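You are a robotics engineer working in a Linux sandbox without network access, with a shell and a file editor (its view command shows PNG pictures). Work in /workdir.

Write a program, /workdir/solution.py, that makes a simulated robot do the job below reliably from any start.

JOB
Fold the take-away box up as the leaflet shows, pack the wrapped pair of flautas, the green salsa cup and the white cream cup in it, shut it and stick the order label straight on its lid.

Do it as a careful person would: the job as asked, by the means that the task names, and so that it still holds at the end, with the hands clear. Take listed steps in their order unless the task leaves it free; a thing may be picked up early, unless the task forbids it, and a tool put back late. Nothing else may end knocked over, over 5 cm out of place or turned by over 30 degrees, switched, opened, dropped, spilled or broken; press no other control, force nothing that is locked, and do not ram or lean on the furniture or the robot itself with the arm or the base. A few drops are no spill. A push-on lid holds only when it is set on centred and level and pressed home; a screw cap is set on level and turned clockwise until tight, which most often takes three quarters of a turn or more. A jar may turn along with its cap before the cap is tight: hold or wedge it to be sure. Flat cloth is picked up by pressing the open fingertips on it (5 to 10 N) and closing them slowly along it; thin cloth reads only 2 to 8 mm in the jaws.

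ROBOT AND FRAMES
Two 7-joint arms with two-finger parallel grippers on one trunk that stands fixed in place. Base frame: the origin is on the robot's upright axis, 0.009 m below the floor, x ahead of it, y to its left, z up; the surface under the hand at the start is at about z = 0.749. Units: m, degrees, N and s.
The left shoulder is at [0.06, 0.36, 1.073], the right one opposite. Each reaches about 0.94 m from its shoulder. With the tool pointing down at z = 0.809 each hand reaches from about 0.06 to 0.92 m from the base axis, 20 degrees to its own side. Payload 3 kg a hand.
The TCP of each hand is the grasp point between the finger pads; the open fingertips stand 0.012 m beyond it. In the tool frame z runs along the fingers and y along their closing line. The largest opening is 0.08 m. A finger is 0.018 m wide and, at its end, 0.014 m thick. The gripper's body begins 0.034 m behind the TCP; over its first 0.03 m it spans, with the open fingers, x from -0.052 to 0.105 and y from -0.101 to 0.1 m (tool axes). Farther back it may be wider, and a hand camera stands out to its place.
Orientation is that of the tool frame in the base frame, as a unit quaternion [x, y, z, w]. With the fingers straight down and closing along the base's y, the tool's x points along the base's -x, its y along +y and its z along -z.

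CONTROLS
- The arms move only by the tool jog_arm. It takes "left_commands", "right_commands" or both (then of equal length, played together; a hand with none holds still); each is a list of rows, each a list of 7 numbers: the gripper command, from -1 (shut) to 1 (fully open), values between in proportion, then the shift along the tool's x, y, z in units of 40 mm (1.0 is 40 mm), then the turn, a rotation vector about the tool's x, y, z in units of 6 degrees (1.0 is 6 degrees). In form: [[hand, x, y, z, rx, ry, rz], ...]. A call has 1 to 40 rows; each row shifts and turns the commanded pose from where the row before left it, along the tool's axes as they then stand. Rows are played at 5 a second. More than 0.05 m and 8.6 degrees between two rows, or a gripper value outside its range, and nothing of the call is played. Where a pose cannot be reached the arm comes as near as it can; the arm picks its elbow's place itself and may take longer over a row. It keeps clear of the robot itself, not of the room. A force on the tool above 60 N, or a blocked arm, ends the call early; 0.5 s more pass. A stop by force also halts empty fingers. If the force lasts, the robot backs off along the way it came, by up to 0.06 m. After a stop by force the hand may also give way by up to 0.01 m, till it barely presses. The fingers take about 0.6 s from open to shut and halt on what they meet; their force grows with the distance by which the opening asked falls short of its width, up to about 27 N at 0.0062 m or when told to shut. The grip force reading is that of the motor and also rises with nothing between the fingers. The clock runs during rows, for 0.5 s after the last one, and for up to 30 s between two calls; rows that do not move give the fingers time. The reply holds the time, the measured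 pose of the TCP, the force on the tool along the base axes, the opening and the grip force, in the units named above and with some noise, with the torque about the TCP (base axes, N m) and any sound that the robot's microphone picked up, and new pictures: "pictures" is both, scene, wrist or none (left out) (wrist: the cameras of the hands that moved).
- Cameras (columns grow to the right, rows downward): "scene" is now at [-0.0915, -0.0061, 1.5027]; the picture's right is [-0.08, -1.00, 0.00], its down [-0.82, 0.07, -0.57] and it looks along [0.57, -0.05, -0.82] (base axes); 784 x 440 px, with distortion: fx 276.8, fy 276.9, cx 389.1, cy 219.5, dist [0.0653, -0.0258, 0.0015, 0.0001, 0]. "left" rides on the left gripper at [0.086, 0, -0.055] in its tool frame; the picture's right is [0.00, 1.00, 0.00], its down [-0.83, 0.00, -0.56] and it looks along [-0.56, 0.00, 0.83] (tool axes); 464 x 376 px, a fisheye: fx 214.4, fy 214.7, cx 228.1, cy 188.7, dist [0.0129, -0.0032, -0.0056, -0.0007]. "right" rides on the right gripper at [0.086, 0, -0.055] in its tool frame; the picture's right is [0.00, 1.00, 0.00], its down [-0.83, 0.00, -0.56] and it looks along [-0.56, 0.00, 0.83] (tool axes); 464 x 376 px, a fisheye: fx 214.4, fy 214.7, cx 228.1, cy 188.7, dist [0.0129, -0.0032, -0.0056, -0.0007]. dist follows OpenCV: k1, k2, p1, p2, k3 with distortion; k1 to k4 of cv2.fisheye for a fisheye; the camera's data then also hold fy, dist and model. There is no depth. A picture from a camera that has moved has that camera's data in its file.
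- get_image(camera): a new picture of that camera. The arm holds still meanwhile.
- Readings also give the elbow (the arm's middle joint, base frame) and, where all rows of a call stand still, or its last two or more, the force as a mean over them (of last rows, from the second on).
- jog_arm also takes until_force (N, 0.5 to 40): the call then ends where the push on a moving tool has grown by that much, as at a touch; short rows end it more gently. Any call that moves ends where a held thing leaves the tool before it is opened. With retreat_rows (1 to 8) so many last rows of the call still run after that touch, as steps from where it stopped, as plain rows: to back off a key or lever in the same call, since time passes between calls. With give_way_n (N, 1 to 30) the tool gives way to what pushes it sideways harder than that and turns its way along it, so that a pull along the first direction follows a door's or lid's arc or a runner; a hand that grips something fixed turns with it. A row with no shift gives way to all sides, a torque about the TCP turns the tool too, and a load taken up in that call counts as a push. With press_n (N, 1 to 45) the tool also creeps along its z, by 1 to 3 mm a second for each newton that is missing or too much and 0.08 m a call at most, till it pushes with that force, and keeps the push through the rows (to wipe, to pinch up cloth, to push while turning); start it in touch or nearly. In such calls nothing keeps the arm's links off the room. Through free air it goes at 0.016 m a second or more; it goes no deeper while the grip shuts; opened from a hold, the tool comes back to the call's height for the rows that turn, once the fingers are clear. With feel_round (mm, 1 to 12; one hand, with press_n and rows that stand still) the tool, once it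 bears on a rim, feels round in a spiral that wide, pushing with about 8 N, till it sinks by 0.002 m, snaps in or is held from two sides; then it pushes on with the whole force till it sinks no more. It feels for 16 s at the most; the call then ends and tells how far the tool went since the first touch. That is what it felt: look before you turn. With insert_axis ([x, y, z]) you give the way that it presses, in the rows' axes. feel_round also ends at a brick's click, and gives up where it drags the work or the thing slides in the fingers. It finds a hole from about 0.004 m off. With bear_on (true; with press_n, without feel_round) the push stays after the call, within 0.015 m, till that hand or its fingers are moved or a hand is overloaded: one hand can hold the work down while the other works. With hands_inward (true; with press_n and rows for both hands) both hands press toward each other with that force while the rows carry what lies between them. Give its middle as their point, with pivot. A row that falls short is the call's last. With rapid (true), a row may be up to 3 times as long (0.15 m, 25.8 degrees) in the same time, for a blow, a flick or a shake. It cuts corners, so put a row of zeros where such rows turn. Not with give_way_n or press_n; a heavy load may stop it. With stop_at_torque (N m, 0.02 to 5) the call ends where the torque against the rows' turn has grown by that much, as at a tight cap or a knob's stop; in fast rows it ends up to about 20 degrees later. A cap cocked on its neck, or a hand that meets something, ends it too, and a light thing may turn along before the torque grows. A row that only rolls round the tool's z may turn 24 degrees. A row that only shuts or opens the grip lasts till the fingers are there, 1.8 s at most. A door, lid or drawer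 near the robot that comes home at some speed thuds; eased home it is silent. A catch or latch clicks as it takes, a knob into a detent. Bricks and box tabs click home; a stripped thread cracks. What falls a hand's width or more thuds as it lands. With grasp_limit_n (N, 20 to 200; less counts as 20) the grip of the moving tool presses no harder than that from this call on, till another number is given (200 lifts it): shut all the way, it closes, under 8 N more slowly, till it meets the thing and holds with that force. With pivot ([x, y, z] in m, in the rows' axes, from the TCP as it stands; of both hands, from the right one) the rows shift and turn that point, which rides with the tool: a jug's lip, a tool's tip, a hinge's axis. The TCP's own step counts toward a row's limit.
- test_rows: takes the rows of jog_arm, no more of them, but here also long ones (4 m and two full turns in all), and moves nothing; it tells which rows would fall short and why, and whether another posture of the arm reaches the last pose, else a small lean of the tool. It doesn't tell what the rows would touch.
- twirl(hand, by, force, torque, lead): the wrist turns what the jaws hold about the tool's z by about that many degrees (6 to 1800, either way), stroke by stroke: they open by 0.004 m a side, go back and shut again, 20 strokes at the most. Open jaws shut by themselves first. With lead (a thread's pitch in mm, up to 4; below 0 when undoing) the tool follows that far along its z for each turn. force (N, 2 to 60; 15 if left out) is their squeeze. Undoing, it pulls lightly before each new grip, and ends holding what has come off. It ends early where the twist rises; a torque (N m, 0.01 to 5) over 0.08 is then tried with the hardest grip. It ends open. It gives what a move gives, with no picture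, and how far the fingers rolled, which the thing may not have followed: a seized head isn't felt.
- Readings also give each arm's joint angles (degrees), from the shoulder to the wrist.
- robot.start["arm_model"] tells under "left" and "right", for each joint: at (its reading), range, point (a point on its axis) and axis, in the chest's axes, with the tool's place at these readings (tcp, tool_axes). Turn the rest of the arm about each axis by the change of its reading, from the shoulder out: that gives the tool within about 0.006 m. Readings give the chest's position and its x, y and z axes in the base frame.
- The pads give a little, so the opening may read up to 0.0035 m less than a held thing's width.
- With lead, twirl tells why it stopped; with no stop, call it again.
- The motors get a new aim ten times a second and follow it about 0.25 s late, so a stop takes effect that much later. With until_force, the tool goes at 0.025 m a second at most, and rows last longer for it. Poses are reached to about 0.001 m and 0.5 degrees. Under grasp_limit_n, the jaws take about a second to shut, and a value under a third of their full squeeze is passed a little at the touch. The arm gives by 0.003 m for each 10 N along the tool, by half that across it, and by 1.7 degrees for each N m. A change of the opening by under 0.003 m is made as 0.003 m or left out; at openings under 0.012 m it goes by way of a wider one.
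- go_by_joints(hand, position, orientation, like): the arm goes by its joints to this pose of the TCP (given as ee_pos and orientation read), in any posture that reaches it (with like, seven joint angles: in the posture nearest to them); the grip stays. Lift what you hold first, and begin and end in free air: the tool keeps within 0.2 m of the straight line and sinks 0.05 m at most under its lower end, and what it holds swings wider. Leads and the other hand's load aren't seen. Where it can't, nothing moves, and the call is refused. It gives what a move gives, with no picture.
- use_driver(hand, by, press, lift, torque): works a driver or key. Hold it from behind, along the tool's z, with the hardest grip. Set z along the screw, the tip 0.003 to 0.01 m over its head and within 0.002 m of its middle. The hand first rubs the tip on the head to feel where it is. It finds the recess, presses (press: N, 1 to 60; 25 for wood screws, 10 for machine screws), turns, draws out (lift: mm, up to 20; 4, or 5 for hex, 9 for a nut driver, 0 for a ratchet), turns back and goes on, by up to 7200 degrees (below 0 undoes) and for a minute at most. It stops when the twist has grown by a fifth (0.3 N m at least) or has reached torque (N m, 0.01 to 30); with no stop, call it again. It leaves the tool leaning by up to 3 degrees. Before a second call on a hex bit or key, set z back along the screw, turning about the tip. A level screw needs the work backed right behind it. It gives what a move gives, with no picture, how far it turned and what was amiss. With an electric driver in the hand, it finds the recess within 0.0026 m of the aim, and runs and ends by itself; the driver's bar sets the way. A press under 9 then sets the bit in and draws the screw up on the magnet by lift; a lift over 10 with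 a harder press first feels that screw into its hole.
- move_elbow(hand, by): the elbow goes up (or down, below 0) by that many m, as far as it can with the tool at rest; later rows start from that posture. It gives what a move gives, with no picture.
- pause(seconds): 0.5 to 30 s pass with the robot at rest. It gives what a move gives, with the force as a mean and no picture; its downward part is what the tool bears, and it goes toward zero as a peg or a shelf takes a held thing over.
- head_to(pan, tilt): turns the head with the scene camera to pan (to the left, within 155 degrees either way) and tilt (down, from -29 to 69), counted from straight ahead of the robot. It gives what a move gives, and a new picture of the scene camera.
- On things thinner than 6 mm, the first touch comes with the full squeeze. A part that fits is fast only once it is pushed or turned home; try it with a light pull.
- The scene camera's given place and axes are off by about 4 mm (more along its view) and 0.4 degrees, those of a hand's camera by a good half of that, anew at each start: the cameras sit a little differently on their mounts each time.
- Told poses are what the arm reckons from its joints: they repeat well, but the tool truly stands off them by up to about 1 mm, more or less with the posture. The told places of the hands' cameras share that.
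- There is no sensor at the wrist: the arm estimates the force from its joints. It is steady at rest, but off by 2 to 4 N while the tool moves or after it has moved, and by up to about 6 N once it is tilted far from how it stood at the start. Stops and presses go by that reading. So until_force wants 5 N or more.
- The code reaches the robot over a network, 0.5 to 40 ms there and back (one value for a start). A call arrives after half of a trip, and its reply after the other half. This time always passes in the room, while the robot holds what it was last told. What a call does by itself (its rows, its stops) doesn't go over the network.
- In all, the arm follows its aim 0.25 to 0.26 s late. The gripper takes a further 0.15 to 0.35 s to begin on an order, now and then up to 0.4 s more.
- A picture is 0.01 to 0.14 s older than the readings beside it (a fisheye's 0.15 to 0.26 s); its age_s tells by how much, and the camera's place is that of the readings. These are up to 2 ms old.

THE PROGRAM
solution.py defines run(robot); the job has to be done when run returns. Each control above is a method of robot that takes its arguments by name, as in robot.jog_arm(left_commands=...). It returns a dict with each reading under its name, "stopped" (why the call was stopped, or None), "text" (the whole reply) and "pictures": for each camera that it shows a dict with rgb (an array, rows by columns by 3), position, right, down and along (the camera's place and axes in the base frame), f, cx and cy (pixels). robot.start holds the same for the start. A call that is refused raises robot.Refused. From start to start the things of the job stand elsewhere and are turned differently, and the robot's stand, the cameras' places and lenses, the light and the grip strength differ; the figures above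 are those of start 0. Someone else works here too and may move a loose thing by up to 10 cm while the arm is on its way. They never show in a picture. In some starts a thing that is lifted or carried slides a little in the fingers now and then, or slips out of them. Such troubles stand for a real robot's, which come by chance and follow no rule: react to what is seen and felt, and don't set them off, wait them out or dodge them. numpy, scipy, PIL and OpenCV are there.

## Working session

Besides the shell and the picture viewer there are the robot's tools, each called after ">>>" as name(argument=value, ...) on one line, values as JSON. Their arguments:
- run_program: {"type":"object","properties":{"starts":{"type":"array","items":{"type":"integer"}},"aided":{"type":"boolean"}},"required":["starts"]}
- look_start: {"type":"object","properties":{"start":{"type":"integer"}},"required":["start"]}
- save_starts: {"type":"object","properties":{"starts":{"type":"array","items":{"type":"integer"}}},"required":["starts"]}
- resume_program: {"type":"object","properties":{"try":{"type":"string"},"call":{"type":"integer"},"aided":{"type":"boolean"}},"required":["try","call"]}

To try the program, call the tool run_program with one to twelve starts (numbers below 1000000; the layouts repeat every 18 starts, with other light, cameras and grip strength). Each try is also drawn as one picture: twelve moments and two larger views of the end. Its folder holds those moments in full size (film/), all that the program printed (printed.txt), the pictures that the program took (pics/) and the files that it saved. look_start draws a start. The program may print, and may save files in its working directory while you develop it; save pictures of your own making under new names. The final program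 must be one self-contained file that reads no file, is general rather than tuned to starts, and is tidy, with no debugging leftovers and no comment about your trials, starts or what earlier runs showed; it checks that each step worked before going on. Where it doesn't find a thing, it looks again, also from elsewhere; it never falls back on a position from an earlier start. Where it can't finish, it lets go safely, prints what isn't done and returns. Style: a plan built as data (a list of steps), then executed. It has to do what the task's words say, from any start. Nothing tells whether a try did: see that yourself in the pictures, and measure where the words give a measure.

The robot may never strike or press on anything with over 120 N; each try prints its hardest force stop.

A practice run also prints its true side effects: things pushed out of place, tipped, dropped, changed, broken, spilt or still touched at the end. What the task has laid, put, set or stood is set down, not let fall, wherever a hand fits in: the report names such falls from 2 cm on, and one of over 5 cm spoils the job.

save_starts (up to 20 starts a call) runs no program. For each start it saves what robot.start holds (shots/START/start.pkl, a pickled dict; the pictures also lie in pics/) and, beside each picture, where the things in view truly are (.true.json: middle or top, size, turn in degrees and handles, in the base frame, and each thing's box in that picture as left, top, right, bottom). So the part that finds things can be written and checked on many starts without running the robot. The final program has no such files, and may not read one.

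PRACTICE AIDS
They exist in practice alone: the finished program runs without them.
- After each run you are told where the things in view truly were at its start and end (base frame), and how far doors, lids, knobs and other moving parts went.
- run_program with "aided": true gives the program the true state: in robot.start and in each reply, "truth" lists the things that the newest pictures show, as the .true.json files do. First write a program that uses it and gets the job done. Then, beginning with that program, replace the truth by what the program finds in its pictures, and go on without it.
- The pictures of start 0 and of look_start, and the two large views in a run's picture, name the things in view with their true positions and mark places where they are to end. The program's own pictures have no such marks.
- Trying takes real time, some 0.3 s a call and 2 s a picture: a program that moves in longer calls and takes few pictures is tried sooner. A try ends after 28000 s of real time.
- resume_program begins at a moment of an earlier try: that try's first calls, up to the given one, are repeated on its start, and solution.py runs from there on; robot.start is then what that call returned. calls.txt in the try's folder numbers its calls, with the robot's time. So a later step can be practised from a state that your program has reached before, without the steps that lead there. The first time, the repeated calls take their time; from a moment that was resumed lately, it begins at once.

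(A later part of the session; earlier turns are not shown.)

>>> run_program(starts=[121,107,110,93,94,95,96,97,98,99,100,101])

```text
start 121: the program ran to its end; ended at 774 s after 525 calls; force stops 0; side effects: none; picture: runs/164_start121/film.png
truly, at the start (base frame, m): take-away box middle [0.533, 0.114, 0.746], turned -134.0 degrees; wrapped pair of flautas middle [0.499, 0.517, 0.765], turned -22.0 degrees; take-away box inside top [0.536, 0.111, 0.748], turned -134.0 degrees; green salsa cup middle [0.428, 0.448, 0.765], turned -22.0 degrees; white cream cup middle [0.502, 0.417, 0.765], turned -22.0 degrees; order label middle [0.533, -0.37, 0.82], turned -63.0 degrees; pink prep board middle [0.48, 0.468, 0.749], turned -22.0 degrees; take-away box right inner wall middle [0.396, -0.03, 0.746], turned to 0.0 degrees (shut 90.0, open 0.0); take-away box right wall top middle [0.419, -0.005, 0.746], turned to 0.0 degrees (shut 90.0, open 0.0); take-away box right outer wall middle [0.443, 0.02, 0.746], turned to 0.0 degrees (shut 90.0, open 0.0); take-away box right back ear middle [0.515, -0.038, 0.746], turned to 0.0 degrees (shut 90.0, open 0.0); take-away box right front ear middle [0.382, 0.089, 0.746], turned to -0.0 degrees (shut 90.0, open 0.0); take-away box right lid wing middle [0.591, -0.094, 0.746], turned to 0.0 degrees (shut 90.0, open 0.0); take-away box back wall middle [0.6, 0.05, 0.746], turned to -0.0 degrees (shut 90.0, open 0.0); take-away box front wall middle [0.466, 0.178, 0.746], turned to 0.0 degrees (shut 90.0, open 0.0); take-away box left front ear middle [0.551, 0.266, 0.746], turned to -0.0 degrees (shut 90.0, open 0.0)
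truly, at the end (base frame, m): order label middle [0.466, -0.021, 0.809], turned -92.0 degrees; take-away box right wall top middle [0.465, -0.082, 0.81], turned to 85.9 degrees (shut 90.0, open 0.0); take-away box lid middle [0.468, 0.013, 0.807], turned to 91.5 degrees (shut 90.0, open 0.0); take-away box left wall top middle [0.47, 0.109, 0.81], turned to 90.2 degrees (shut 90.0, open 0.0); take-away box back wall middle [0.529, 0.012, 0.778], turned to 90.7 degrees (shut 90.0, open 0.0); take-away box right outer wall middle [0.465, -0.085, 0.778], turned to 89.6 degrees (shut 90.0, open 0.0); take-away box right lid wing middle [0.466, -0.074, 0.784], turned to 89.1 degrees (shut 90.0, open 0.0); take-away box right inner wall middle [0.465, -0.078, 0.779], turned to 93.4 degrees (shut 90.0, open 0.0); take-away box left inner wall middle [0.47, 0.105, 0.778], turned to 89.1 degrees (shut 90.0, open 0.0); take-away box left outer wall middle [0.47, 0.112, 0.778], turned to 89.6 degrees (shut 90.0, open 0.0); take-away box tuck flap middle [0.409, 0.015, 0.777], turned to 88.1 degrees (shut 90.0, open 0.0); take-away box front wall middle [0.406, 0.015, 0.778], turned to 89.4 degrees (shut 90.0, open 0.0); label feeder middle [0.556, -0.358, 0.782], turned -63.0 degrees; box leaflet middle [0.944, 0.131, 0.878], turned -86.0 degrees
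truly, parts that move: take-away box right inner wall turns from 90 (shut) to 0 (open) degrees: 0 at the start, 0 to 112.3 on the way, 93.4 at the end; take-away box right wall top turns from 90 (shut) to 0 (open) degrees: 0 at the start, 0 to 99 on the way, 85.9 at the end; take-away box right outer wall turns from 90 (shut) to 0 (open) degrees: 0 at the start, 0 to 90.5 on the way, 89.6 at the end; take-away box right back ear turns from 90 (shut) to 0 (open) degrees: 0 at the start, 0 to 129.4 on the way, 89.5 at the end; take-away box right front ear turns from 90 (shut) to 0 (open) degrees: -0 at the start, -0 to 140.6 on the way, 89.5 at the end; take-away box right lid wing turns from 90 (shut) to 0 (open) degrees: 0 at the start, 0 to 145.4 on the way, 89.1 at the end; take-away box back wall turns from 90 (shut) to 0 (open) degrees: -0 at the start, -0 to 135.7 on the way, 90.7 at the end; take-away box front wall turns from 90 (shut) to 0 (open) degrees: 0 at the start, -14.2 to 89.9 on the way, 89.4 at the end
The box is folded, packed, shut and labelled.

start 107: the program ran to its end; ended at 722 s after 493 calls; force stops 0; side effects: none; picture: runs/164_start107/film.png
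truly, at the start (base frame, m): take-away box middle [0.583, -0.175, 0.742], turned -84.0 degrees; wrapped pair of flautas middle [0.595, 0.194, 0.762], turned -101.0 degrees; take-away box inside top [0.587, -0.175, 0.744], turned -84.0 degrees; green salsa cup middle [0.513, 0.254, 0.762], turned -101.0 degrees; white cream cup middle [0.497, 0.169, 0.762], turned -101.0 degrees; order label middle [0.576, -0.539, 0.816], turned -102.0 degrees; take-away box front wall middle [0.491, -0.185, 0.742], turned to 0.0 degrees (shut 90.0, open 0.0); pink prep board middle [0.543, 0.204, 0.745], turned -101.0 degrees; take-away box right front ear middle [0.506, -0.307, 0.742], turned to -0.0 degrees (shut 90.0, open 0.0); take-away box right outer wall middle [0.598, -0.304, 0.742], turned to 0.0 degrees (shut 90.0, open 0.0); take-away box right wall top middle [0.602, -0.339, 0.742], turned to 0.0 degrees (shut 90.0, open 0.0); take-away box left front ear middle [0.478, -0.064, 0.742], turned to -0.0 degrees (shut 90.0, open 0.0); take-away box right inner wall middle [0.606, -0.373, 0.742], turned to 0.0 degrees (shut 90.0, open 0.0); take-away box left inner wall middle [0.561, 0.023, 0.742], turned to 0.0 degrees (shut 90.0, open 0.0); take-away box back wall middle [0.676, -0.164, 0.742], turned to -0.0 degrees (shut 90.0, open 0.0); take-away box right back ear middle [0.688, -0.286, 0.742], turned to 0.0 degrees (shut 90.0, open 0.0)
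truly, at the end (base frame, m): order label middle [0.472, -0.071, 0.805], turned -90.0 degrees; take-away box right wall top middle [0.471, -0.131, 0.805], turned to 88.8 degrees (shut 90.0, open 0.0); take-away box lid middle [0.472, -0.036, 0.803], turned to 91.5 degrees (shut 90.0, open 0.0); take-away box left wall top middle [0.471, 0.059, 0.805], turned to 90.4 degrees (shut 90.0, open 0.0); take-away box back wall middle [0.532, -0.036, 0.774], turned to 90.7 degrees (shut 90.0, open 0.0); take-away box right outer wall middle [0.471, -0.134, 0.774], turned to 89.6 degrees (shut 90.0, open 0.0); take-away box right lid wing middle [0.472, -0.123, 0.779], turned to 89.1 degrees (shut 90.0, open 0.0); take-away box right inner wall middle [0.471, -0.127, 0.774], turned to 90.6 degrees (shut 90.0, open 0.0); take-away box left inner wall middle [0.471, 0.056, 0.774], turned to 88.9 degrees (shut 90.0, open 0.0); take-away box left outer wall middle [0.471, 0.063, 0.774], turned to 89.6 degrees (shut 90.0, open 0.0); take-away box tuck flap middle [0.412, -0.036, 0.772], turned to 88.1 degrees (shut 90.0, open 0.0); take-away box front wall middle [0.409, -0.036, 0.773], turned to 89.4 degrees (shut 90.0, open 0.0); pink prep board middle [0.543, 0.204, 0.745], turned -101.0 degrees; label feeder middle [0.602, -0.544, 0.778], turned -102.0 degrees
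truly, parts that move: take-away box front wall turns from 90 (shut) to 0 (open) degrees: 0 at the start, -13.7 to 89.6 on the way, 89.4 at the end; take-away box right front ear turns from 90 (shut) to 0 (open) degrees: -0 at the start, -0.1 to 139.7 on the way, 89.5 at the end; take-away box right outer wall turns from 90 (shut) to 0 (open) degrees: 0 at the start, -0.1 to 90.6 on the way, 89.6 at the end; take-away box right wall top turns from 90 (shut) to 0 (open) degrees: 0 at the start, 0 to 99.3 on the way, 88.8 at the end; take-away box left front ear turns from 90 (shut) to 0 (open) degrees: -0 at the start, -0 to 140 on the way, 89.5 at the end; take-away box right inner wall turns from 90 (shut) to 0 (open) degrees: 0 at the start, 0 to 110.3 on the way, 90.6 at the end; take-away box left inner wall turns from 90 (shut) to 0 (open) degrees: 0 at the start, 0 to 106.5 on the way, 88.9 at the end; take-away box back wall turns from 90 (shut) to 0 (open) degrees: -0 at the start, -0 to 134.9 on the way, 90.7 at the end
The box is folded, packed, shut and labelled.

start 110: the program ran to its end; ended at 745 s after 500 calls; force stops 0; side effects: none; picture: runs/164_start110/film.png
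truly, at the start (base frame, m): take-away box middle [0.484, -0.249, 0.751], turned -120.0 degrees; wrapped pair of flautas middle [0.453, 0.158, 0.77], turned 64.0 degrees; take-away box inside top [0.487, -0.251, 0.753], turned -120.0 degrees; green salsa cup middle [0.526, 0.074, 0.769], turned 64.0 degrees; white cream cup middle [0.563, 0.151, 0.769], turned 64.0 degrees; order label middle [0.526, -0.589, 0.825], turned -68.0 degrees; pink prep board middle [0.506, 0.132, 0.754], turned 64.0 degrees; take-away box left front ear middle [0.467, -0.097, 0.751], turned to -0.0 degrees (shut 90.0, open 0.0); take-away box left inner wall middle [0.585, -0.077, 0.751], turned to 0.0 degrees (shut 90.0, open 0.0); take-away box left wall top middle [0.568, -0.107, 0.751], turned to 0.0 degrees (shut 90.0, open 0.0); take-away box right outer wall middle [0.418, -0.361, 0.751], turned to 0.0 degrees (shut 90.0, open 0.0); take-away box left outer wall middle [0.55, -0.137, 0.751], turned to 0.0 degrees (shut 90.0, open 0.0); take-away box right wall top middle [0.4, -0.391, 0.751], turned to 0.0 degrees (shut 90.0, open 0.0); take-away box right front ear middle [0.343, -0.308, 0.751], turned to -0.0 degrees (shut 90.0, open 0.0); take-away box right inner wall middle [0.383, -0.42, 0.751], turned to 0.0 degrees (shut 90.0, open 0.0); take-away box right back ear middle [0.501, -0.401, 0.751], turned to 0.0 degrees (shut 90.0, open 0.0)
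truly, at the end (base frame, m): order label middle [0.45, -0.159, 0.814], turned -89.0 degrees; take-away box right wall top middle [0.449, -0.22, 0.815], turned to 86.9 degrees (shut 90.0, open 0.0); take-away box lid middle [0.448, -0.125, 0.812], turned to 91.5 degrees (shut 90.0, open 0.0); take-away box left wall top middle [0.445, -0.03, 0.815], turned to 82.2 degrees (shut 90.0, open 0.0); take-away box back wall middle [0.508, -0.124, 0.783], turned to 90.7 degrees (shut 90.0, open 0.0); take-away box right outer wall middle [0.449, -0.224, 0.783], turned to 89.6 degrees (shut 90.0, open 0.0); take-away box right lid wing middle [0.45, -0.213, 0.789], turned to 89.1 degrees (shut 90.0, open 0.0); take-away box right inner wall middle [0.449, -0.217, 0.784], turned to 92.4 degrees (shut 90.0, open 0.0); take-away box left lid wing middle [0.446, -0.038, 0.789], turned to 89.1 degrees (shut 90.0, open 0.0); take-away box left inner wall middle [0.445, -0.034, 0.784], turned to 97.1 degrees (shut 90.0, open 0.0); take-away box left outer wall middle [0.445, -0.027, 0.783], turned to 89.6 degrees (shut 90.0, open 0.0); take-away box tuck flap middle [0.388, -0.127, 0.782], turned to 88.1 degrees (shut 90.0, open 0.0); take-away box front wall middle [0.385, -0.127, 0.783], turned to 89.4 degrees (shut 90.0, open 0.0); pink prep board middle [0.507, 0.133, 0.754], turned 64.0 degrees; label feeder middle [0.55, -0.579, 0.787], turned -67.0 degrees; box leaflet middle [0.913, -0.268, 0.883], turned -96.0 degrees
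truly, parts that move: take-away box left front ear turns from 90 (shut) to 0 (open) degrees: -0 at the start, -0 to 136.7 on the way, 89.5 at the end; take-away box left inner wall turns from 90 (shut) to 0 (open) degrees: 0 at the start, 0 to 111.8 on the way, 97.1 at the end; take-away box left wall top turns from 90 (shut) to 0 (open) degrees: 0 at the start, 0 to 99.3 on the way, 82.2 at the end; take-away box right outer wall turns from 90 (shut) to 0 (open) degrees: 0 at the start, 0 to 91 on the way, 89.6 at the end; take-away box left outer wall turns from 90 (shut) to 0 (open) degrees: 0 at the start, -0.8 to 90.4 on the way, 89.6 at the end; take-away box right wall top turns from 90 (shut) to 0 (open) degrees: 0 at the start, 0 to 98.7 on the way, 86.9 at the end; take-away box right front ear turns from 90 (shut) to 0 (open) degrees: -0 at the start, -0 to 140.7 on the way, 89.5 at the end; take-away box right inner wall turns from 90 (shut) to 0 (open) degrees: 0 at the start, 0 to 104.7 on the way, 92.4 at the end
The box is folded, packed, shut and labelled.

start 93: the program ran to its end; ended at 743 s after 498 calls; force stops 0; side effects: none; picture: runs/164_start93/film.png
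truly, at the start (base frame, m): take-away box middle [0.405, -0.004, 0.738], turned -112.0 degrees; wrapped pair of flautas middle [0.313, 0.335, 0.758], turned 85.0 degrees; take-away box inside top [0.408, -0.005, 0.74], turned -112.0 degrees; green salsa cup middle [0.407, 0.286, 0.757], turned 85.0 degrees; white cream cup middle [0.415, 0.367, 0.757], turned 85.0 degrees; order label middle [0.51, -0.446, 0.812], turned -47.0 degrees; take-away box right lid wing middle [0.535, -0.176, 0.738], turned to 0.0 degrees (shut 90.0, open 0.0); take-away box left inner wall middle [0.479, 0.181, 0.738], turned to 0.0 degrees (shut 90.0, open 0.0); take-away box right back ear middle [0.444, -0.152, 0.738], turned to 0.0 degrees (shut 90.0, open 0.0); take-away box lid middle [0.576, -0.073, 0.738], turned to -0.0 degrees (shut 90.0, open 0.0); pink prep board middle [0.37, 0.33, 0.741], turned 85.0 degrees; take-away box left wall top middle [0.466, 0.149, 0.738], turned to 0.0 degrees (shut 90.0, open 0.0); take-away box tuck flap middle [0.657, -0.106, 0.738], turned to -0.0 degrees (shut 90.0, open 0.0); take-away box back wall middle [0.491, -0.039, 0.738], turned to -0.0 degrees (shut 90.0, open 0.0); take-away box left outer wall middle [0.453, 0.117, 0.738], turned to 0.0 degrees (shut 90.0, open 0.0); take-away box left front ear middle [0.365, 0.144, 0.738], turned to -0.0 degrees (shut 90.0, open 0.0)
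truly, at the end (base frame, m): order label middle [0.452, -0.024, 0.801], turned -91.0 degrees; take-away box right wall top middle [0.451, -0.084, 0.801], turned to 89.6 degrees (shut 90.0, open 0.0); take-away box lid middle [0.452, 0.011, 0.799], turned to 91.5 degrees (shut 90.0, open 0.0); take-away box left wall top middle [0.452, 0.106, 0.801], turned to 91.1 degrees (shut 90.0, open 0.0); take-away box back wall middle [0.513, 0.011, 0.77], turned to 90.7 degrees (shut 90.0, open 0.0); take-away box right outer wall middle [0.451, -0.088, 0.77], turned to 89.6 degrees (shut 90.0, open 0.0); take-away box right lid wing middle [0.452, -0.076, 0.775], turned to 89.1 degrees (shut 90.0, open 0.0); take-away box right inner wall middle [0.451, -0.08, 0.77], turned to 89.7 degrees (shut 90.0, open 0.0); take-away box left inner wall middle [0.452, 0.102, 0.77], turned to 88.3 degrees (shut 90.0, open 0.0); take-away box left outer wall middle [0.452, 0.11, 0.77], turned to 89.6 degrees (shut 90.0, open 0.0); take-away box front wall middle [0.39, 0.011, 0.769], turned to 89.4 degrees (shut 90.0, open 0.0); label feeder middle [0.53, -0.428, 0.774], turned -47.0 degrees; box leaflet middle [0.871, 0.045, 0.869], turned -70.0 degrees; pink prep board middle [0.37, 0.33, 0.741], turned 85.0 degrees
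truly, parts that move: take-away box right lid wing turns from 90 (shut) to 0 (open) degrees: 0 at the start, 0 to 145 on the way, 89.1 at the end; take-away box left inner wall turns from 90 (shut) to 0 (open) degrees: 0 at the start, 0 to 107.8 on the way, 88.3 at the end; take-away box right back ear turns from 90 (shut) to 0 (open) degrees: 0 at the start, 0 to 130.3 on the way, 89.5 at the end; take-away box lid turns from 90 (shut) to 0 (open) degrees: -0 at the start, -99.1 to 91.5 on the way, 91.5 at the end; take-away box left wall top turns from 90 (shut) to 0 (open) degrees: 0 at the start, 0 to 98.8 on the way, 91.1 at the end; take-away box tuck flap turns from 90 (shut) to 0 (open) degrees: -0 at the start, -0 to 124.1 on the way, 88.1 at the end; take-away box back wall turns from 90 (shut) to 0 (open) degrees: -0 at the start, -0 to 135.3 on the way, 90.7 at the end; take-away box left outer wall turns from 90 (shut) to 0 (open) degrees: 0 at the start, -0.7 to 90.4 on the way, 89.6 at the end
The box is folded, packed, shut and labelled.

start 94: the program ran to its end; ended at 182 s after 118 calls; force stops 0; side effects: none; picture: runs/164_start94/film.png
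truly, at the start (base frame, m): take-away box middle [0.425, -0.015, 0.746], turned -76.0 degrees; wrapped pair of flautas middle [0.558, 0.384, 0.766], turned -82.0 degrees; take-away box inside top [0.429, -0.014, 0.747], turned -76.0 degrees; green salsa cup middle [0.46, 0.411, 0.765], turned -82.0 degrees; white cream cup middle [0.471, 0.332, 0.765], turned -82.0 degrees; order label middle [0.485, -0.372, 0.819], turned -89.0 degrees; pink prep board middle [0.505, 0.377, 0.748], turned -82.0 degrees; take-away box left inner wall middle [0.377, 0.178, 0.746], turned to 0.0 degrees (shut 90.0, open 0.0); take-away box right outer wall middle [0.456, -0.142, 0.746], turned to 0.0 degrees (shut 90.0, open 0.0); take-away box right wall top middle [0.465, -0.175, 0.746], turned to 0.0 degrees (shut 90.0, open 0.0); take-away box right back ear middle [0.543, -0.112, 0.746], turned to 0.0 degrees (shut 90.0, open 0.0); take-away box left back ear middle [0.485, 0.126, 0.746], turned to 0.0 degrees (shut 90.0, open 0.0); take-away box left lid wing middle [0.579, 0.136, 0.746], turned to 0.0 degrees (shut 90.0, open 0.0); take-away box right inner wall middle [0.473, -0.209, 0.746], turned to 0.0 degrees (shut 90.0, open 0.0); take-away box left wall top middle [0.386, 0.145, 0.746], turned to 0.0 degrees (shut 90.0, open 0.0); striped tortilla cloth middle [0.731, 0.521, 0.762], its own corners [[0.833, 0.476, 0.748], [0.788, 0.56, 0.751], [0.68, 0.497, 0.752], [0.768, 0.514, 0.767]], 19% lying open
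truly, at the end (base frame, m): take-away box middle [0.449, -0.018, 0.746], turned -90.0 degrees; wrapped pair of flautas middle [0.558, 0.384, 0.766], turned -82.0 degrees; take-away box inside top [0.453, -0.018, 0.747], turned -90.0 degrees; green salsa cup middle [0.46, 0.411, 0.765], turned -82.0 degrees; white cream cup middle [0.471, 0.332, 0.765], turned -82.0 degrees; order label middle [0.485, -0.372, 0.819], turned -89.0 degrees; take-away box right lid wing middle [0.513, -0.129, 0.869], turned to -0.2 degrees (shut 90.0, open 0.0); take-away box right wall top middle [0.449, -0.114, 0.809], turned to 89.2 degrees (shut 90.0, open 0.0); take-away box right front ear middle [0.414, -0.114, 0.776], turned to 89.5 degrees (shut 90.0, open 0.0); take-away box right inner wall middle [0.449, -0.11, 0.778], turned to 90.1 degrees (shut 90.0, open 0.0); take-away box right outer wall middle [0.449, -0.117, 0.777], turned to 89.6 degrees (shut 90.0, open 0.0); take-away box lid middle [0.513, -0.018, 0.869], turned to 0.0 degrees (shut 90.0, open 0.0); take-away box tuck flap middle [0.514, -0.018, 0.956], turned to 0.0 degrees (shut 90.0, open 0.0); take-away box front wall middle [0.387, -0.018, 0.777], turned to 89.2 degrees (shut 90.0, open 0.0); take-away box left front ear middle [0.387, 0.104, 0.776], turned to 0.0 degrees (shut 90.0, open 0.0); take-away box left lid wing middle [0.513, 0.092, 0.869], turned to 0.1 degrees (shut 90.0, open 0.0)
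truly, parts that move: take-away box left inner wall turns from 90 (shut) to 0 (open) degrees: 0 at the start, 0 to 4.4 on the way, 1.2 at the end; take-away box right outer wall turns from 90 (shut) to 0 (open) degrees: 0 at the start, 0 to 90.7 on the way, 89.6 at the end; take-away box right wall top turns from 90 (shut) to 0 (open) degrees: 0 at the start, 0 to 99.4 on the way, 89.2 at the end; take-away box right back ear turns from 90 (shut) to 0 (open) degrees: 0 at the start, 0 to 128 on the way, 89.5 at the end; take-away box left back ear turns from 90 (shut) to 0 (open) degrees: 0 at the start, 0 to 0.1 on the way, 0.1 at the end; take-away box left lid wing turns from 90 (shut) to 0 (open) degrees: 0 at the start, 0 to 0.1 on the way, 0.1 at the end; take-away box right inner wall turns from 90 (shut) to 0 (open) degrees: 0 at the start, 0 to 111.9 on the way, 90.1 at the end; take-away box left wall top turns from 90 (shut) to 0 (open) degrees: 0 at the start, 0 to 5 on the way, 1.2 at the end
Trying to change hands: it found no way there; nothing moved
Not done: change hands, fold the left ears, raise the left side, lock the left side, let go, hold the left wall, make room, fold the right wing, let go, hold the right wall, make room, fold the left wing, make room, fold the tuck flap, let go, pack the flautas, push the flautas to the back, pack the salsa cup, push the salsa cup aside, pack the cream cup, hold the right wall, make room, raise the lid, lower the lid, hold the box down, shut the lid, check the lid, take the label, lay the label, press the label, check the lid

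start 95: the program ran to its end; ended at 746 s after 514 calls; force stops 0; side effects: green salsa cup was let fall 4 cm into its place; picture: runs/164_start95/film.png
truly, at the start (base frame, m): take-away box middle [0.393, -0.104, 0.746], turned -121.0 degrees; wrapped pair of flautas middle [0.416, 0.273, 0.766], turned 8.0 degrees; take-away box inside top [0.396, -0.106, 0.748], turned -121.0 degrees; green salsa cup middle [0.389, 0.175, 0.766], turned 8.0 degrees; white cream cup middle [0.469, 0.186, 0.766], turned 8.0 degrees; order label middle [0.417, -0.53, 0.82], turned -77.0 degrees; striped tortilla cloth middle [0.602, 0.394, 0.763], its own corners [[0.71, 0.364, 0.749], [0.654, 0.441, 0.752], [0.556, 0.364, 0.752], [0.64, 0.392, 0.767]], 19% lying open; take-away box right lid wing middle [0.495, -0.294, 0.746], turned to 0.0 degrees (shut 90.0, open 0.0); take-away box tuck flap middle [0.626, -0.244, 0.746], turned to -0.0 degrees (shut 90.0, open 0.0); take-away box lid middle [0.551, -0.199, 0.746], turned to -0.0 degrees (shut 90.0, open 0.0); take-away box right back ear middle [0.408, -0.256, 0.746], turned to 0.0 degrees (shut 90.0, open 0.0); label feeder middle [0.443, -0.524, 0.782], turned -77.0 degrees; pink prep board middle [0.423, 0.22, 0.749], turned 8.0 degrees; take-away box back wall middle [0.473, -0.152, 0.746], turned to -0.0 degrees (shut 90.0, open 0.0); take-away box left inner wall middle [0.495, 0.067, 0.746], turned to 0.0 degrees (shut 90.0, open 0.0); take-away box left wall top middle [0.477, 0.037, 0.746], turned to 0.0 degrees (shut 90.0, open 0.0)
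truly, at the end (base frame, m): order label middle [0.465, -0.055, 0.809], turned -89.0 degrees; take-away box right wall top middle [0.466, -0.115, 0.81], turned to 87.0 degrees (shut 90.0, open 0.0); take-away box lid middle [0.464, -0.02, 0.807], turned to 91.5 degrees (shut 90.0, open 0.0); take-away box left wall top middle [0.462, 0.076, 0.809], turned to 88.9 degrees (shut 90.0, open 0.0); take-away box back wall middle [0.525, -0.018, 0.778], turned to 90.7 degrees (shut 90.0, open 0.0); take-away box right outer wall middle [0.466, -0.118, 0.778], turned to 89.6 degrees (shut 90.0, open 0.0); take-away box right lid wing middle [0.466, -0.107, 0.784], turned to 89.1 degrees (shut 90.0, open 0.0); take-away box right inner wall middle [0.466, -0.111, 0.779], turned to 92.4 degrees (shut 90.0, open 0.0); take-away box left inner wall middle [0.462, 0.072, 0.778], turned to 90.4 degrees (shut 90.0, open 0.0); take-away box left outer wall middle [0.462, 0.079, 0.778], turned to 89.6 degrees (shut 90.0, open 0.0); take-away box tuck flap middle [0.405, -0.021, 0.777], turned to 88.1 degrees (shut 90.0, open 0.0); take-away box front wall middle [0.402, -0.021, 0.778], turned to 89.4 degrees (shut 90.0, open 0.0); pink prep board middle [0.424, 0.219, 0.749], turned 8.0 degrees; label feeder middle [0.443, -0.524, 0.782], turned -77.0 degrees; box leaflet middle [0.874, -0.152, 0.877], turned -81.0 degrees; striped tortilla cloth middle [0.602, 0.394, 0.763], its own corners [[0.71, 0.364, 0.749], [0.654, 0.441, 0.752], [0.556, 0.364, 0.752], [0.64, 0.392, 0.767]], 19% lying open
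truly, parts that move: take-away box right lid wing turns from 90 (shut) to 0 (open) degrees: 0 at the start, -0.1 to 144.8 on the way, 89.1 at the end; take-away box tuck flap turns from 90 (shut) to 0 (open) degrees: -0 at the start, -0 to 124.5 on the way, 88.1 at the end; take-away box lid turns from 90 (shut) to 0 (open) degrees: -0 at the start, -100 to 91.5 on the way, 91.5 at the end; take-away box right back ear turns from 90 (shut) to 0 (open) degrees: 0 at the start, 0 to 131.6 on the way, 89.5 at the end; take-away box back wall turns from 90 (shut) to 0 (open) degrees: -0 at the start, -0 to 135 on the way, 90.7 at the end; take-away box left inner wall turns from 90 (shut) to 0 (open) degrees: 0 at the start, 0 to 111.3 on the way, 90.4 at the end; take-away box left wall top turns from 90 (shut) to 0 (open) degrees: 0 at the start, 0 to 99.6 on the way, 88.9 at the end; take-away box left front ear turns from 90 (shut) to 0 (open) degrees: -0 at the start, -0 to 141 on the way, 89.5 at the end
The box is folded, packed, shut and labelled.

start 96: the program ran to its end; ended at 720 s after 500 calls; force stops 0; side effects: none; picture: runs/164_start96/film.png
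truly, at the start (base frame, m): take-away box middle [0.438, -0.119, 0.732], turned -45.0 degrees; wrapped pair of flautas middle [0.424, 0.421, 0.753], turned -25.0 degrees; take-away box inside top [0.44, -0.116, 0.734], turned -45.0 degrees; green salsa cup middle [0.351, 0.355, 0.752], turned -25.0 degrees; white cream cup middle [0.421, 0.323, 0.752], turned -25.0 degrees; order label middle [0.381, -0.426, 0.806], turned -105.0 degrees; take-away box right back ear middle [0.589, -0.139, 0.732], turned to 0.0 degrees (shut 90.0, open 0.0); take-away box right wall top middle [0.555, -0.234, 0.732], turned to 0.0 degrees (shut 90.0, open 0.0); take-away box right outer wall middle [0.53, -0.21, 0.732], turned to 0.0 degrees (shut 90.0, open 0.0); take-away box right inner wall middle [0.58, -0.258, 0.732], turned to 0.0 degrees (shut 90.0, open 0.0); striped tortilla cloth middle [0.652, 0.457, 0.749], its own corners [[0.755, 0.413, 0.735], [0.709, 0.497, 0.738], [0.602, 0.433, 0.739], [0.689, 0.45, 0.753]], 19% lying open; take-away box right lid wing middle [0.646, -0.064, 0.732], turned to 0.0 degrees (shut 90.0, open 0.0); box leaflet middle [0.855, -0.06, 0.864], turned -82.0 degrees; take-away box back wall middle [0.503, -0.052, 0.732], turned to -0.0 degrees (shut 90.0, open 0.0); take-away box right front ear middle [0.461, -0.27, 0.732], turned to -0.0 degrees (shut 90.0, open 0.0); take-away box lid middle [0.567, 0.013, 0.732], turned to 0.0 degrees (shut 90.0, open 0.0)
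truly, at the end (base frame, m): order label middle [0.46, 0.031, 0.795], turned -91.0 degrees; take-away box right wall top middle [0.46, -0.027, 0.796], turned to 88.7 degrees (shut 90.0, open 0.0); take-away box lid middle [0.461, 0.068, 0.793], turned to 91.5 degrees (shut 90.0, open 0.0); take-away box left wall top middle [0.46, 0.163, 0.795], turned to 90.9 degrees (shut 90.0, open 0.0); take-away box back wall middle [0.521, 0.068, 0.764], turned to 90.7 degrees (shut 90.0, open 0.0); take-away box right outer wall middle [0.46, -0.031, 0.764], turned to 89.6 degrees (shut 90.0, open 0.0); take-away box right lid wing middle [0.46, -0.02, 0.77], turned to 89.1 degrees (shut 90.0, open 0.0); take-away box right inner wall middle [0.46, -0.024, 0.765], turned to 90.6 degrees (shut 90.0, open 0.0); take-away box left inner wall middle [0.46, 0.159, 0.764], turned to 88.5 degrees (shut 90.0, open 0.0); take-away box left outer wall middle [0.46, 0.166, 0.764], turned to 89.6 degrees (shut 90.0, open 0.0); take-away box front wall middle [0.398, 0.068, 0.764], turned to 89.4 degrees (shut 90.0, open 0.0); label feeder middle [0.406, -0.433, 0.768], turned -105.0 degrees; pink prep board middle [0.402, 0.374, 0.735], turned -25.0 degrees; box leaflet middle [0.855, -0.06, 0.864], turned -82.0 degrees; striped tortilla cloth middle [0.652, 0.457, 0.749], its own corners [[0.755, 0.413, 0.735], [0.709, 0.497, 0.738], [0.602, 0.433, 0.739], [0.689, 0.45, 0.753]], 19% lying open
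truly, parts that move: take-away box right back ear turns from 90 (shut) to 0 (open) degrees: 0 at the start, 0 to 129.7 on the way, 89.5 at the end; take-away box right wall top turns from 90 (shut) to 0 (open) degrees: 0 at the start, 0 to 99.5 on the way, 88.7 at the end; take-away box right outer wall turns from 90 (shut) to 0 (open) degrees: 0 at the start, -0.1 to 91 on the way, 89.6 at the end; take-away box right inner wall turns from 90 (shut) to 0 (open) degrees: 0 at the start, 0 to 109 on the way, 90.6 at the end; take-away box right lid wing turns from 90 (shut) to 0 (open) degrees: 0 at the start, -0.6 to 144.1 on the way, 89.1 at the end; take-away box back wall turns from 90 (shut) to 0 (open) degrees: -0 at the start, -0 to 135.2 on the way, 90.7 at the end; take-away box right front ear turns from 90 (shut) to 0 (open) degrees: -0 at the start, -0 to 142 on the way, 89.5 at the end; take-away box lid turns from 90 (shut) to 0 (open) degrees: 0 at the start, -99 to 91.5 on the way, 91.5 at the end
The box is folded, packed, shut and labelled.

start 97: the program ran to its end; ended at 741 s after 503 calls; force stops 0; side effects: none; picture: runs/164_start97/film.png
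truly, at the start (base frame, m): take-away box middle [0.571, -0.103, 0.742], turned -148.0 degrees; wrapped pair of flautas middle [0.519, 0.273, 0.761], turned 2.0 degrees; take-away box inside top [0.573, -0.106, 0.743], turned -148.0 degrees; green salsa cup middle [0.48, 0.174, 0.761], turned 2.0 degrees; white cream cup middle [0.565, 0.177, 0.761], turned 2.0 degrees; order label middle [0.439, -0.562, 0.815], turned -115.0 degrees; pink prep board middle [0.521, 0.217, 0.744], turned 2.0 degrees; take-away box right back ear middle [0.515, -0.245, 0.742], turned to 0.0 degrees (shut 90.0, open 0.0); take-away box right inner wall middle [0.401, -0.207, 0.742], turned to 0.0 degrees (shut 90.0, open 0.0); take-away box right wall top middle [0.431, -0.189, 0.742], turned to 0.0 degrees (shut 90.0, open 0.0); take-away box left front ear middle [0.627, 0.04, 0.742], turned to -0.0 degrees (shut 90.0, open 0.0); take-away box right outer wall middle [0.46, -0.171, 0.742], turned to 0.0 degrees (shut 90.0, open 0.0); take-away box right lid wing middle [0.574, -0.318, 0.742], turned to 0.0 degrees (shut 90.0, open 0.0); striped tortilla cloth middle [0.804, 0.313, 0.758], its own corners [[0.905, 0.265, 0.744], [0.863, 0.35, 0.747], [0.753, 0.291, 0.748], [0.841, 0.305, 0.763]], 19% lying open; take-away box left inner wall middle [0.741, 0.002, 0.742], turned to 0.0 degrees (shut 90.0, open 0.0); take-away box left wall top middle [0.711, -0.016, 0.742], turned to 0.0 degrees (shut 90.0, open 0.0)
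truly, at the end (base frame, m): order label middle [0.474, -0.056, 0.804], turned -89.0 degrees; take-away box right wall top middle [0.474, -0.114, 0.805], turned to 89.3 degrees (shut 90.0, open 0.0); take-away box lid middle [0.474, -0.019, 0.802], turned to 91.5 degrees (shut 90.0, open 0.0); take-away box left wall top middle [0.473, 0.076, 0.805], turned to 83.0 degrees (shut 90.0, open 0.0); take-away box back wall middle [0.534, -0.019, 0.773], turned to 90.7 degrees (shut 90.0, open 0.0); take-away box right outer wall middle [0.474, -0.117, 0.773], turned to 89.6 degrees (shut 90.0, open 0.0); take-away box right lid wing middle [0.474, -0.106, 0.779], turned to 89.1 degrees (shut 90.0, open 0.0); take-away box right inner wall middle [0.474, -0.11, 0.774], turned to 90.0 degrees (shut 90.0, open 0.0); take-away box left inner wall middle [0.473, 0.072, 0.774], turned to 96.3 degrees (shut 90.0, open 0.0); take-away box left outer wall middle [0.473, 0.08, 0.773], turned to 89.6 degrees (shut 90.0, open 0.0); take-away box tuck flap middle [0.415, -0.019, 0.772], turned to 88.1 degrees (shut 90.0, open 0.0); take-away box front wall middle [0.411, -0.019, 0.773], turned to 89.4 degrees (shut 90.0, open 0.0); pink prep board middle [0.521, 0.217, 0.744], turned 2.0 degrees; label feeder middle [0.463, -0.574, 0.778], turned -115.0 degrees; striped tortilla cloth middle [0.804, 0.313, 0.758], its own corners [[0.905, 0.265, 0.744], [0.863, 0.35, 0.747], [0.753, 0.291, 0.748], [0.841, 0.305, 0.763]], 19% lying open
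truly, parts that move: take-away box right back ear turns from 90 (shut) to 0 (open) degrees: 0 at the start, 0 to 130.4 on the way, 89.5 at the end; take-away box right inner wall turns from 90 (shut) to 0 (open) degrees: 0 at the start, 0 to 109.1 on the way, 90 at the end; take-away box right wall top turns from 90 (shut) to 0 (open) degrees: 0 at the start, 0 to 99.4 on the way, 89.3 at the end; take-away box left front ear turns from 90 (shut) to 0 (open) degrees: -0 at the start, -0 to 138.6 on the way, 89.5 at the end; take-away box right outer wall turns from 90 (shut) to 0 (open) degrees: 0 at the start, -0.1 to 90.8 on the way, 89.6 at the end; take-away box right lid wing turns from 90 (shut) to 0 (open) degrees: 0 at the start, 0 to 149.4 on the way, 89.1 at the end; take-away box left inner wall turns from 90 (shut) to 0 (open) degrees: 0 at the start, 0 to 113 on the way, 96.3 at the end; take-away box left wall top turns from 90 (shut) to 0 (open) degrees: 0 at the start, 0 to 99 on the way, 83 at the end
The box is folded, packed, shut and labelled.

start 98: the program ran to its end; ended at 730 s after 501 calls; force stops 0; side effects: none; picture: runs/164_start98/film.png
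truly, at the start (base frame, m): take-away box middle [0.448, -0.156, 0.75], turned -39.0 degrees; wrapped pair of flautas middle [0.579, 0.287, 0.77], turned -91.0 degrees; take-away box inside top [0.45, -0.153, 0.752], turned -39.0 degrees; green salsa cup middle [0.479, 0.327, 0.769], turned -91.0 degrees; white cream cup middle [0.479, 0.25, 0.769], turned -91.0 degrees; order label middle [0.404, -0.467, 0.824], turned -87.0 degrees; pink prep board middle [0.521, 0.288, 0.753], turned -91.0 degrees; take-away box right wall top middle [0.577, -0.259, 0.75], turned to 0.0 degrees (shut 90.0, open 0.0); take-away box right inner wall middle [0.604, -0.281, 0.75], turned to 0.0 degrees (shut 90.0, open 0.0); take-away box right outer wall middle [0.55, -0.238, 0.75], turned to 0.0 degrees (shut 90.0, open 0.0); take-away box right back ear middle [0.601, -0.161, 0.75], turned to 0.0 degrees (shut 90.0, open 0.0); take-away box right front ear middle [0.486, -0.304, 0.75], turned to -0.0 degrees (shut 90.0, open 0.0); striped tortilla cloth middle [0.722, 0.422, 0.767], its own corners [[0.824, 0.377, 0.753], [0.78, 0.461, 0.756], [0.671, 0.399, 0.757], [0.759, 0.415, 0.771]], 19% lying open; take-away box tuck flap middle [0.618, 0.056, 0.75], turned to -0.0 degrees (shut 90.0, open 0.0); take-away box right lid wing middle [0.65, -0.08, 0.75], turned to 0.0 degrees (shut 90.0, open 0.0); take-away box back wall middle [0.506, -0.084, 0.75], turned to -0.0 degrees (shut 90.0, open 0.0)
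truly, at the end (base frame, m): order label middle [0.456, -0.012, 0.813], turned -89.0 degrees; take-away box right wall top middle [0.454, -0.072, 0.814], turned to 85.0 degrees (shut 90.0, open 0.0); take-away box lid middle [0.454, 0.024, 0.811], turned to 91.5 degrees (shut 90.0, open 0.0); take-away box left wall top middle [0.451, 0.119, 0.814], turned to 85.1 degrees (shut 90.0, open 0.0); take-away box back wall middle [0.514, 0.025, 0.782], turned to 90.7 degrees (shut 90.0, open 0.0); take-away box right outer wall middle [0.454, -0.075, 0.782], turned to 89.6 degrees (shut 90.0, open 0.0); take-away box right lid wing middle [0.455, -0.064, 0.788], turned to 89.1 degrees (shut 90.0, open 0.0); take-away box right inner wall middle [0.454, -0.068, 0.783], turned to 94.3 degrees (shut 90.0, open 0.0); take-away box left inner wall middle [0.451, 0.115, 0.783], turned to 94.3 degrees (shut 90.0, open 0.0); take-away box left outer wall middle [0.451, 0.122, 0.782], turned to 89.6 degrees (shut 90.0, open 0.0); take-away box tuck flap middle [0.394, 0.023, 0.781], turned to 88.1 degrees (shut 90.0, open 0.0); take-away box front wall middle [0.391, 0.023, 0.782], turned to 89.4 degrees (shut 90.0, open 0.0); pink prep board middle [0.521, 0.288, 0.753], turned -91.0 degrees; label feeder middle [0.43, -0.466, 0.786], turned -87.0 degrees; box leaflet middle [0.877, -0.166, 0.882], turned -100.0 degrees
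truly, parts that move: take-away box right wall top turns from 90 (shut) to 0 (open) degrees: 0 at the start, 0 to 99.3 on the way, 85 at the end; take-away box right inner wall turns from 90 (shut) to 0 (open) degrees: 0 at the start, 0 to 117 on the way, 94.3 at the end; take-away box right outer wall turns from 90 (shut) to 0 (open) degrees: 0 at the start, -0.3 to 90.7 on the way, 89.6 at the end; take-away box right back ear turns from 90 (shut) to 0 (open) degrees: 0 at the start, 0 to 131.7 on the way, 89.6 at the end; take-away box right front ear turns from 90 (shut) to 0 (open) degrees: -0 at the start, -0 to 139.1 on the way, 89.5 at the end; take-away box tuck flap turns from 90 (shut) to 0 (open) degrees: -0 at the start, -0 to 124 on the way, 88.1 at the end; take-away box right lid wing turns from 90 (shut) to 0 (open) degrees: 0 at the start, -0.3 to 144.6 on the way, 89.1 at the end; take-away box back wall turns from 90 (shut) to 0 (open) degrees: -0 at the start, -0 to 135.2 on the way, 90.7 at the end
The box is folded, packed, shut and labelled.

start 99: the program ran to its end; ended at 717 s after 496 calls; force stops 0; side effects: none; picture: runs/164_start99/film.png
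truly, at the start (base frame, m): take-away box middle [0.531, 0.013, 0.749], turned -56.0 degrees; wrapped pair of flautas middle [0.447, 0.337, 0.768], turned 107.0 degrees; take-away box inside top [0.534, 0.015, 0.75], turned -56.0 degrees; green salsa cup middle [0.552, 0.327, 0.767], turned 107.0 degrees; white cream cup middle [0.53, 0.402, 0.767], turned 107.0 degrees; order label middle [0.5, -0.428, 0.822], turned -59.0 degrees; take-away box right inner wall middle [0.641, -0.153, 0.749], turned to 0.0 degrees (shut 90.0, open 0.0); take-away box right wall top middle [0.622, -0.124, 0.749], turned to 0.0 degrees (shut 90.0, open 0.0); take-away box right front ear middle [0.522, -0.14, 0.749], turned to -0.0 degrees (shut 90.0, open 0.0); take-away box right outer wall middle [0.603, -0.095, 0.749], turned to 0.0 degrees (shut 90.0, open 0.0); pink prep board middle [0.501, 0.353, 0.751], turned 107.0 degrees; take-away box right back ear middle [0.675, -0.038, 0.749], turned to 0.0 degrees (shut 90.0, open 0.0); label feeder middle [0.523, -0.415, 0.785], turned -59.0 degrees; take-away box front wall middle [0.454, -0.038, 0.749], turned to 0.0 degrees (shut 90.0, open 0.0); take-away box left inner wall middle [0.421, 0.179, 0.749], turned to 0.0 degrees (shut 90.0, open 0.0); take-away box left back ear middle [0.54, 0.166, 0.749], turned to 0.0 degrees (shut 90.0, open 0.0)
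truly, at the end (base frame, m): order label middle [0.461, 0.011, 0.811], turned -88.0 degrees; take-away box right wall top middle [0.46, -0.051, 0.812], turned to 85.8 degrees (shut 90.0, open 0.0); take-away box lid middle [0.457, 0.044, 0.809], turned to 91.5 degrees (shut 90.0, open 0.0); take-away box left wall top middle [0.454, 0.139, 0.812], turned to 89.8 degrees (shut 90.0, open 0.0); take-away box back wall middle [0.518, 0.046, 0.78], turned to 90.7 degrees (shut 90.0, open 0.0); take-away box right outer wall middle [0.46, -0.054, 0.781], turned to 89.6 degrees (shut 90.0, open 0.0); take-away box right lid wing middle [0.46, -0.043, 0.786], turned to 89.1 degrees (shut 90.0, open 0.0); take-away box right inner wall middle [0.459, -0.047, 0.781], turned to 93.5 degrees (shut 90.0, open 0.0); take-away box left inner wall middle [0.454, 0.135, 0.781], turned to 89.6 degrees (shut 90.0, open 0.0); take-away box left outer wall middle [0.454, 0.143, 0.781], turned to 89.6 degrees (shut 90.0, open 0.0); take-away box tuck flap middle [0.398, 0.042, 0.779], turned to 88.1 degrees (shut 90.0, open 0.0); take-away box front wall middle [0.395, 0.042, 0.78], turned to 89.4 degrees (shut 90.0, open 0.0); label feeder middle [0.522, -0.415, 0.785], turned -59.0 degrees; pink prep board middle [0.502, 0.353, 0.751], turned 107.0 degrees; box leaflet middle [0.896, -0.093, 0.88], turned -101.0 degrees
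truly, parts that move: take-away box right inner wall turns from 90 (shut) to 0 (open) degrees: 0 at the start, 0 to 109.8 on the way, 93.5 at the end; take-away box right wall top turns from 90 (shut) to 0 (open) degrees: 0 at the start, 0 to 99.5 on the way, 85.8 at the end; take-away box right front ear turns from 90 (shut) to 0 (open) degrees: -0 at the start, -0 to 138.2 on the way, 89.5 at the end; take-away box right outer wall turns from 90 (shut) to 0 (open) degrees: 0 at the start, 0 to 90.7 on the way, 89.6 at the end; take-away box right back ear turns from 90 (shut) to 0 (open) degrees: 0 at the start, 0 to 132 on the way, 89.6 at the end; take-away box front wall turns from 90 (shut) to 0 (open) degrees: 0 at the start, -14 to 89.7 on the way, 89.4 at the end; take-away box left inner wall turns from 90 (shut) to 0 (open) degrees: 0 at the start, 0 to 113 on the way, 89.6 at the end; take-away box left back ear turns from 90 (shut) to 0 (open) degrees: 0 at the start, -0.1 to 135.9 on the way, 89.5 at the end
The box is folded, packed, shut and labelled.

start 100: the program ran to its end; ended at 759 s after 530 calls; force stops 0; side effects: none; picture: runs/164_start100/film.png
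truly, at the start (base frame, m): take-away box middle [0.503, -0.11, 0.74], turned -121.0 degrees; wrapped pair of flautas middle [0.575, 0.247, 0.759], turned -94.0 degrees; take-away box inside top [0.506, -0.112, 0.742], turned -121.0 degrees; green salsa cup middle [0.479, 0.291, 0.758], turned -94.0 degrees; white cream cup middle [0.474, 0.216, 0.758], turned -94.0 degrees; order label middle [0.492, -0.474, 0.814], turned -126.0 degrees; pink prep board middle [0.518, 0.251, 0.743], turned -94.0 degrees; take-away box left inner wall middle [0.607, 0.06, 0.74], turned to 0.0 degrees (shut 90.0, open 0.0); take-away box left wall top middle [0.589, 0.031, 0.74], turned to 0.0 degrees (shut 90.0, open 0.0); take-away box left outer wall middle [0.571, 0.001, 0.74], turned to 0.0 degrees (shut 90.0, open 0.0); take-away box left front ear middle [0.489, 0.043, 0.74], turned to -0.0 degrees (shut 90.0, open 0.0); take-away box back wall middle [0.583, -0.158, 0.74], turned to -0.0 degrees (shut 90.0, open 0.0); striped tortilla cloth middle [0.728, 0.415, 0.757], its own corners [[0.834, 0.378, 0.743], [0.783, 0.459, 0.745], [0.68, 0.388, 0.746], [0.766, 0.411, 0.761]], 19% lying open; take-away box lid middle [0.661, -0.206, 0.74], turned to -0.0 degrees (shut 90.0, open 0.0); take-away box right back ear middle [0.518, -0.262, 0.74], turned to 0.0 degrees (shut 90.0, open 0.0); take-away box right lid wing middle [0.604, -0.3, 0.74], turned to 0.0 degrees (shut 90.0, open 0.0)
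truly, at the end (base frame, m): order label middle [0.452, -0.057, 0.803], turned -91.0 degrees; take-away box right wall top middle [0.45, -0.116, 0.803], turned to 88.9 degrees (shut 90.0, open 0.0); take-away box lid middle [0.451, -0.02, 0.801], turned to 91.5 degrees (shut 90.0, open 0.0); take-away box left wall top middle [0.451, 0.075, 0.803], turned to 91.9 degrees (shut 90.0, open 0.0); take-away box back wall middle [0.512, -0.021, 0.772], turned to 90.7 degrees (shut 90.0, open 0.0); take-away box right outer wall middle [0.45, -0.119, 0.772], turned to 89.6 degrees (shut 90.0, open 0.0); take-away box right lid wing middle [0.451, -0.108, 0.777], turned to 89.1 degrees (shut 90.0, open 0.0); take-away box right inner wall middle [0.45, -0.112, 0.772], turned to 90.4 degrees (shut 90.0, open 0.0); take-away box left inner wall middle [0.451, 0.071, 0.772], turned to 87.4 degrees (shut 90.0, open 0.0); take-away box left outer wall middle [0.451, 0.078, 0.772], turned to 89.6 degrees (shut 90.0, open 0.0); take-away box tuck flap middle [0.392, -0.02, 0.77], turned to 88.1 degrees (shut 90.0, open 0.0); take-away box front wall middle [0.389, -0.02, 0.771], turned to 89.4 degrees (shut 90.0, open 0.0); label feeder middle [0.514, -0.489, 0.776], turned -126.0 degrees; pink prep board middle [0.518, 0.251, 0.743], turned -94.0 degrees
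truly, parts that move: take-away box left inner wall turns from 90 (shut) to 0 (open) degrees: 0 at the start, 0 to 107.3 on the way, 87.4 at the end; take-away box left wall top turns from 90 (shut) to 0 (open) degrees: 0 at the start, 0 to 99.2 on the way, 91.9 at the end; take-away box left outer wall turns from 90 (shut) to 0 (open) degrees: 0 at the start, -0.9 to 90.4 on the way, 89.6 at the end; take-away box left front ear turns from 90 (shut) to 0 (open) degrees: -0 at the start, -0 to 140.6 on the way, 89.5 at the end; take-away box back wall turns from 90 (shut) to 0 (open) degrees: -0 at the start, -0 to 135.5 on the way, 90.7 at the end; take-away box lid turns from 90 (shut) to 0 (open) degrees: -0 at the start, -99.3 to 91.5 on the way, 91.5 at the end; take-away box right back ear turns from 90 (shut) to 0 (open) degrees: 0 at the start, 0 to 132.1 on the way, 89.5 at the end; take-away box right lid wing turns from 90 (shut) to 0 (open) degrees: 0 at the start, 0 to 146.2 on the way, 89.1 at the end
Trying to pack the flautas: the flautas are not in the fingers
The box is folded, packed, shut and labelled.

start 101: the program ran to its end; ended at 749 s after 511 calls; force stops 0; side effects: none; picture: runs/164_start101/film.png
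truly, at the start (base frame, m): take-away box middle [0.479, 0.01, 0.746], turned -138.0 degrees; wrapped pair of flautas middle [0.495, 0.356, 0.766], turned -100.0 degrees; take-away box inside top [0.482, 0.007, 0.748], turned -138.0 degrees; green salsa cup middle [0.403, 0.411, 0.766], turned -100.0 degrees; white cream cup middle [0.39, 0.335, 0.766], turned -100.0 degrees; order label middle [0.518, -0.478, 0.82], turned -58.0 degrees; pink prep board middle [0.438, 0.366, 0.749], turned -100.0 degrees; striped tortilla cloth middle [0.698, 0.458, 0.763], its own corners [[0.804, 0.424, 0.749], [0.751, 0.503, 0.752], [0.65, 0.429, 0.752], [0.735, 0.455, 0.767]], 19% lying open; take-away box left front ear middle [0.509, 0.16, 0.746], turned to -0.0 degrees (shut 90.0, open 0.0); take-away box lid middle [0.603, -0.127, 0.746], turned to 0.0 degrees (shut 90.0, open 0.0); take-away box right lid wing middle [0.521, -0.202, 0.746], turned to 0.0 degrees (shut 90.0, open 0.0); take-away box back wall middle [0.542, -0.059, 0.746], turned to -0.0 degrees (shut 90.0, open 0.0); take-away box tuck flap middle [0.661, -0.193, 0.746], turned to -0.0 degrees (shut 90.0, open 0.0); take-away box left inner wall middle [0.628, 0.143, 0.746], turned to 0.0 degrees (shut 90.0, open 0.0); take-away box left wall top middle [0.602, 0.12, 0.746], turned to 0.0 degrees (shut 90.0, open 0.0); take-away box right back ear middle [0.45, -0.14, 0.746], turned to 0.0 degrees (shut 90.0, open 0.0)
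truly, at the end (base frame, m): order label middle [0.456, -0.055, 0.809], turned -88.0 degrees; take-away box right wall top middle [0.456, -0.116, 0.81], turned to 84.3 degrees (shut 90.0, open 0.0); take-away box lid middle [0.455, -0.021, 0.807], turned to 91.5 degrees (shut 90.0, open 0.0); take-away box left wall top middle [0.451, 0.074, 0.81], turned to 84.0 degrees (shut 90.0, open 0.0); take-away box back wall middle [0.515, -0.019, 0.778], turned to 90.7 degrees (shut 90.0, open 0.0); take-away box right outer wall middle [0.457, -0.119, 0.778], turned to 89.6 degrees (shut 90.0, open 0.0); take-away box right lid wing middle [0.457, -0.108, 0.783], turned to 89.1 degrees (shut 90.0, open 0.0); take-away box right inner wall middle [0.456, -0.112, 0.779], turned to 95.0 degrees (shut 90.0, open 0.0); take-away box left inner wall middle [0.451, 0.071, 0.779], turned to 95.4 degrees (shut 90.0, open 0.0); take-away box left outer wall middle [0.451, 0.078, 0.778], turned to 89.6 degrees (shut 90.0, open 0.0); take-away box front wall middle [0.392, -0.023, 0.777], turned to 89.4 degrees (shut 90.0, open 0.0); label feeder middle [0.539, -0.464, 0.782], turned -58.0 degrees; pink prep board middle [0.438, 0.366, 0.749], turned -100.0 degrees; box leaflet middle [0.935, -0.122, 0.877], turned -91.0 degrees
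truly, parts that move: take-away box left front ear turns from 90 (shut) to 0 (open) degrees: -0 at the start, -0 to 143.5 on the way, 89.5 at the end; take-away box lid turns from 90 (shut) to 0 (open) degrees: 0 at the start, -100.6 to 91.5 on the way, 91.5 at the end; take-away box right lid wing turns from 90 (shut) to 0 (open) degrees: 0 at the start, -1.1 to 145.3 on the way, 89.1 at the end; take-away box back wall turns from 90 (shut) to 0 (open) degrees: -0 at the start, -0 to 134.8 on the way, 90.7 at the end; take-away box tuck flap turns from 90 (shut) to 0 (open) degrees: -0 at the start, -0 to 124.4 on the way, 88.1 at the end; take-away box left inner wall turns from 90 (shut) to 0 (open) degrees: 0 at the start, 0 to 116.3 on the way, 95.4 at the end; take-away box left wall top turns from 90 (shut) to 0 (open) degrees: 0 at the start, 0 to 99.7 on the way, 84 at the end; take-away box right back ear turns from 90 (shut) to 0 (open) degrees: 0 at the start, 0 to 132.2 on the way, 89.6 at the end
The box is folded, packed, shut and labelled.
```

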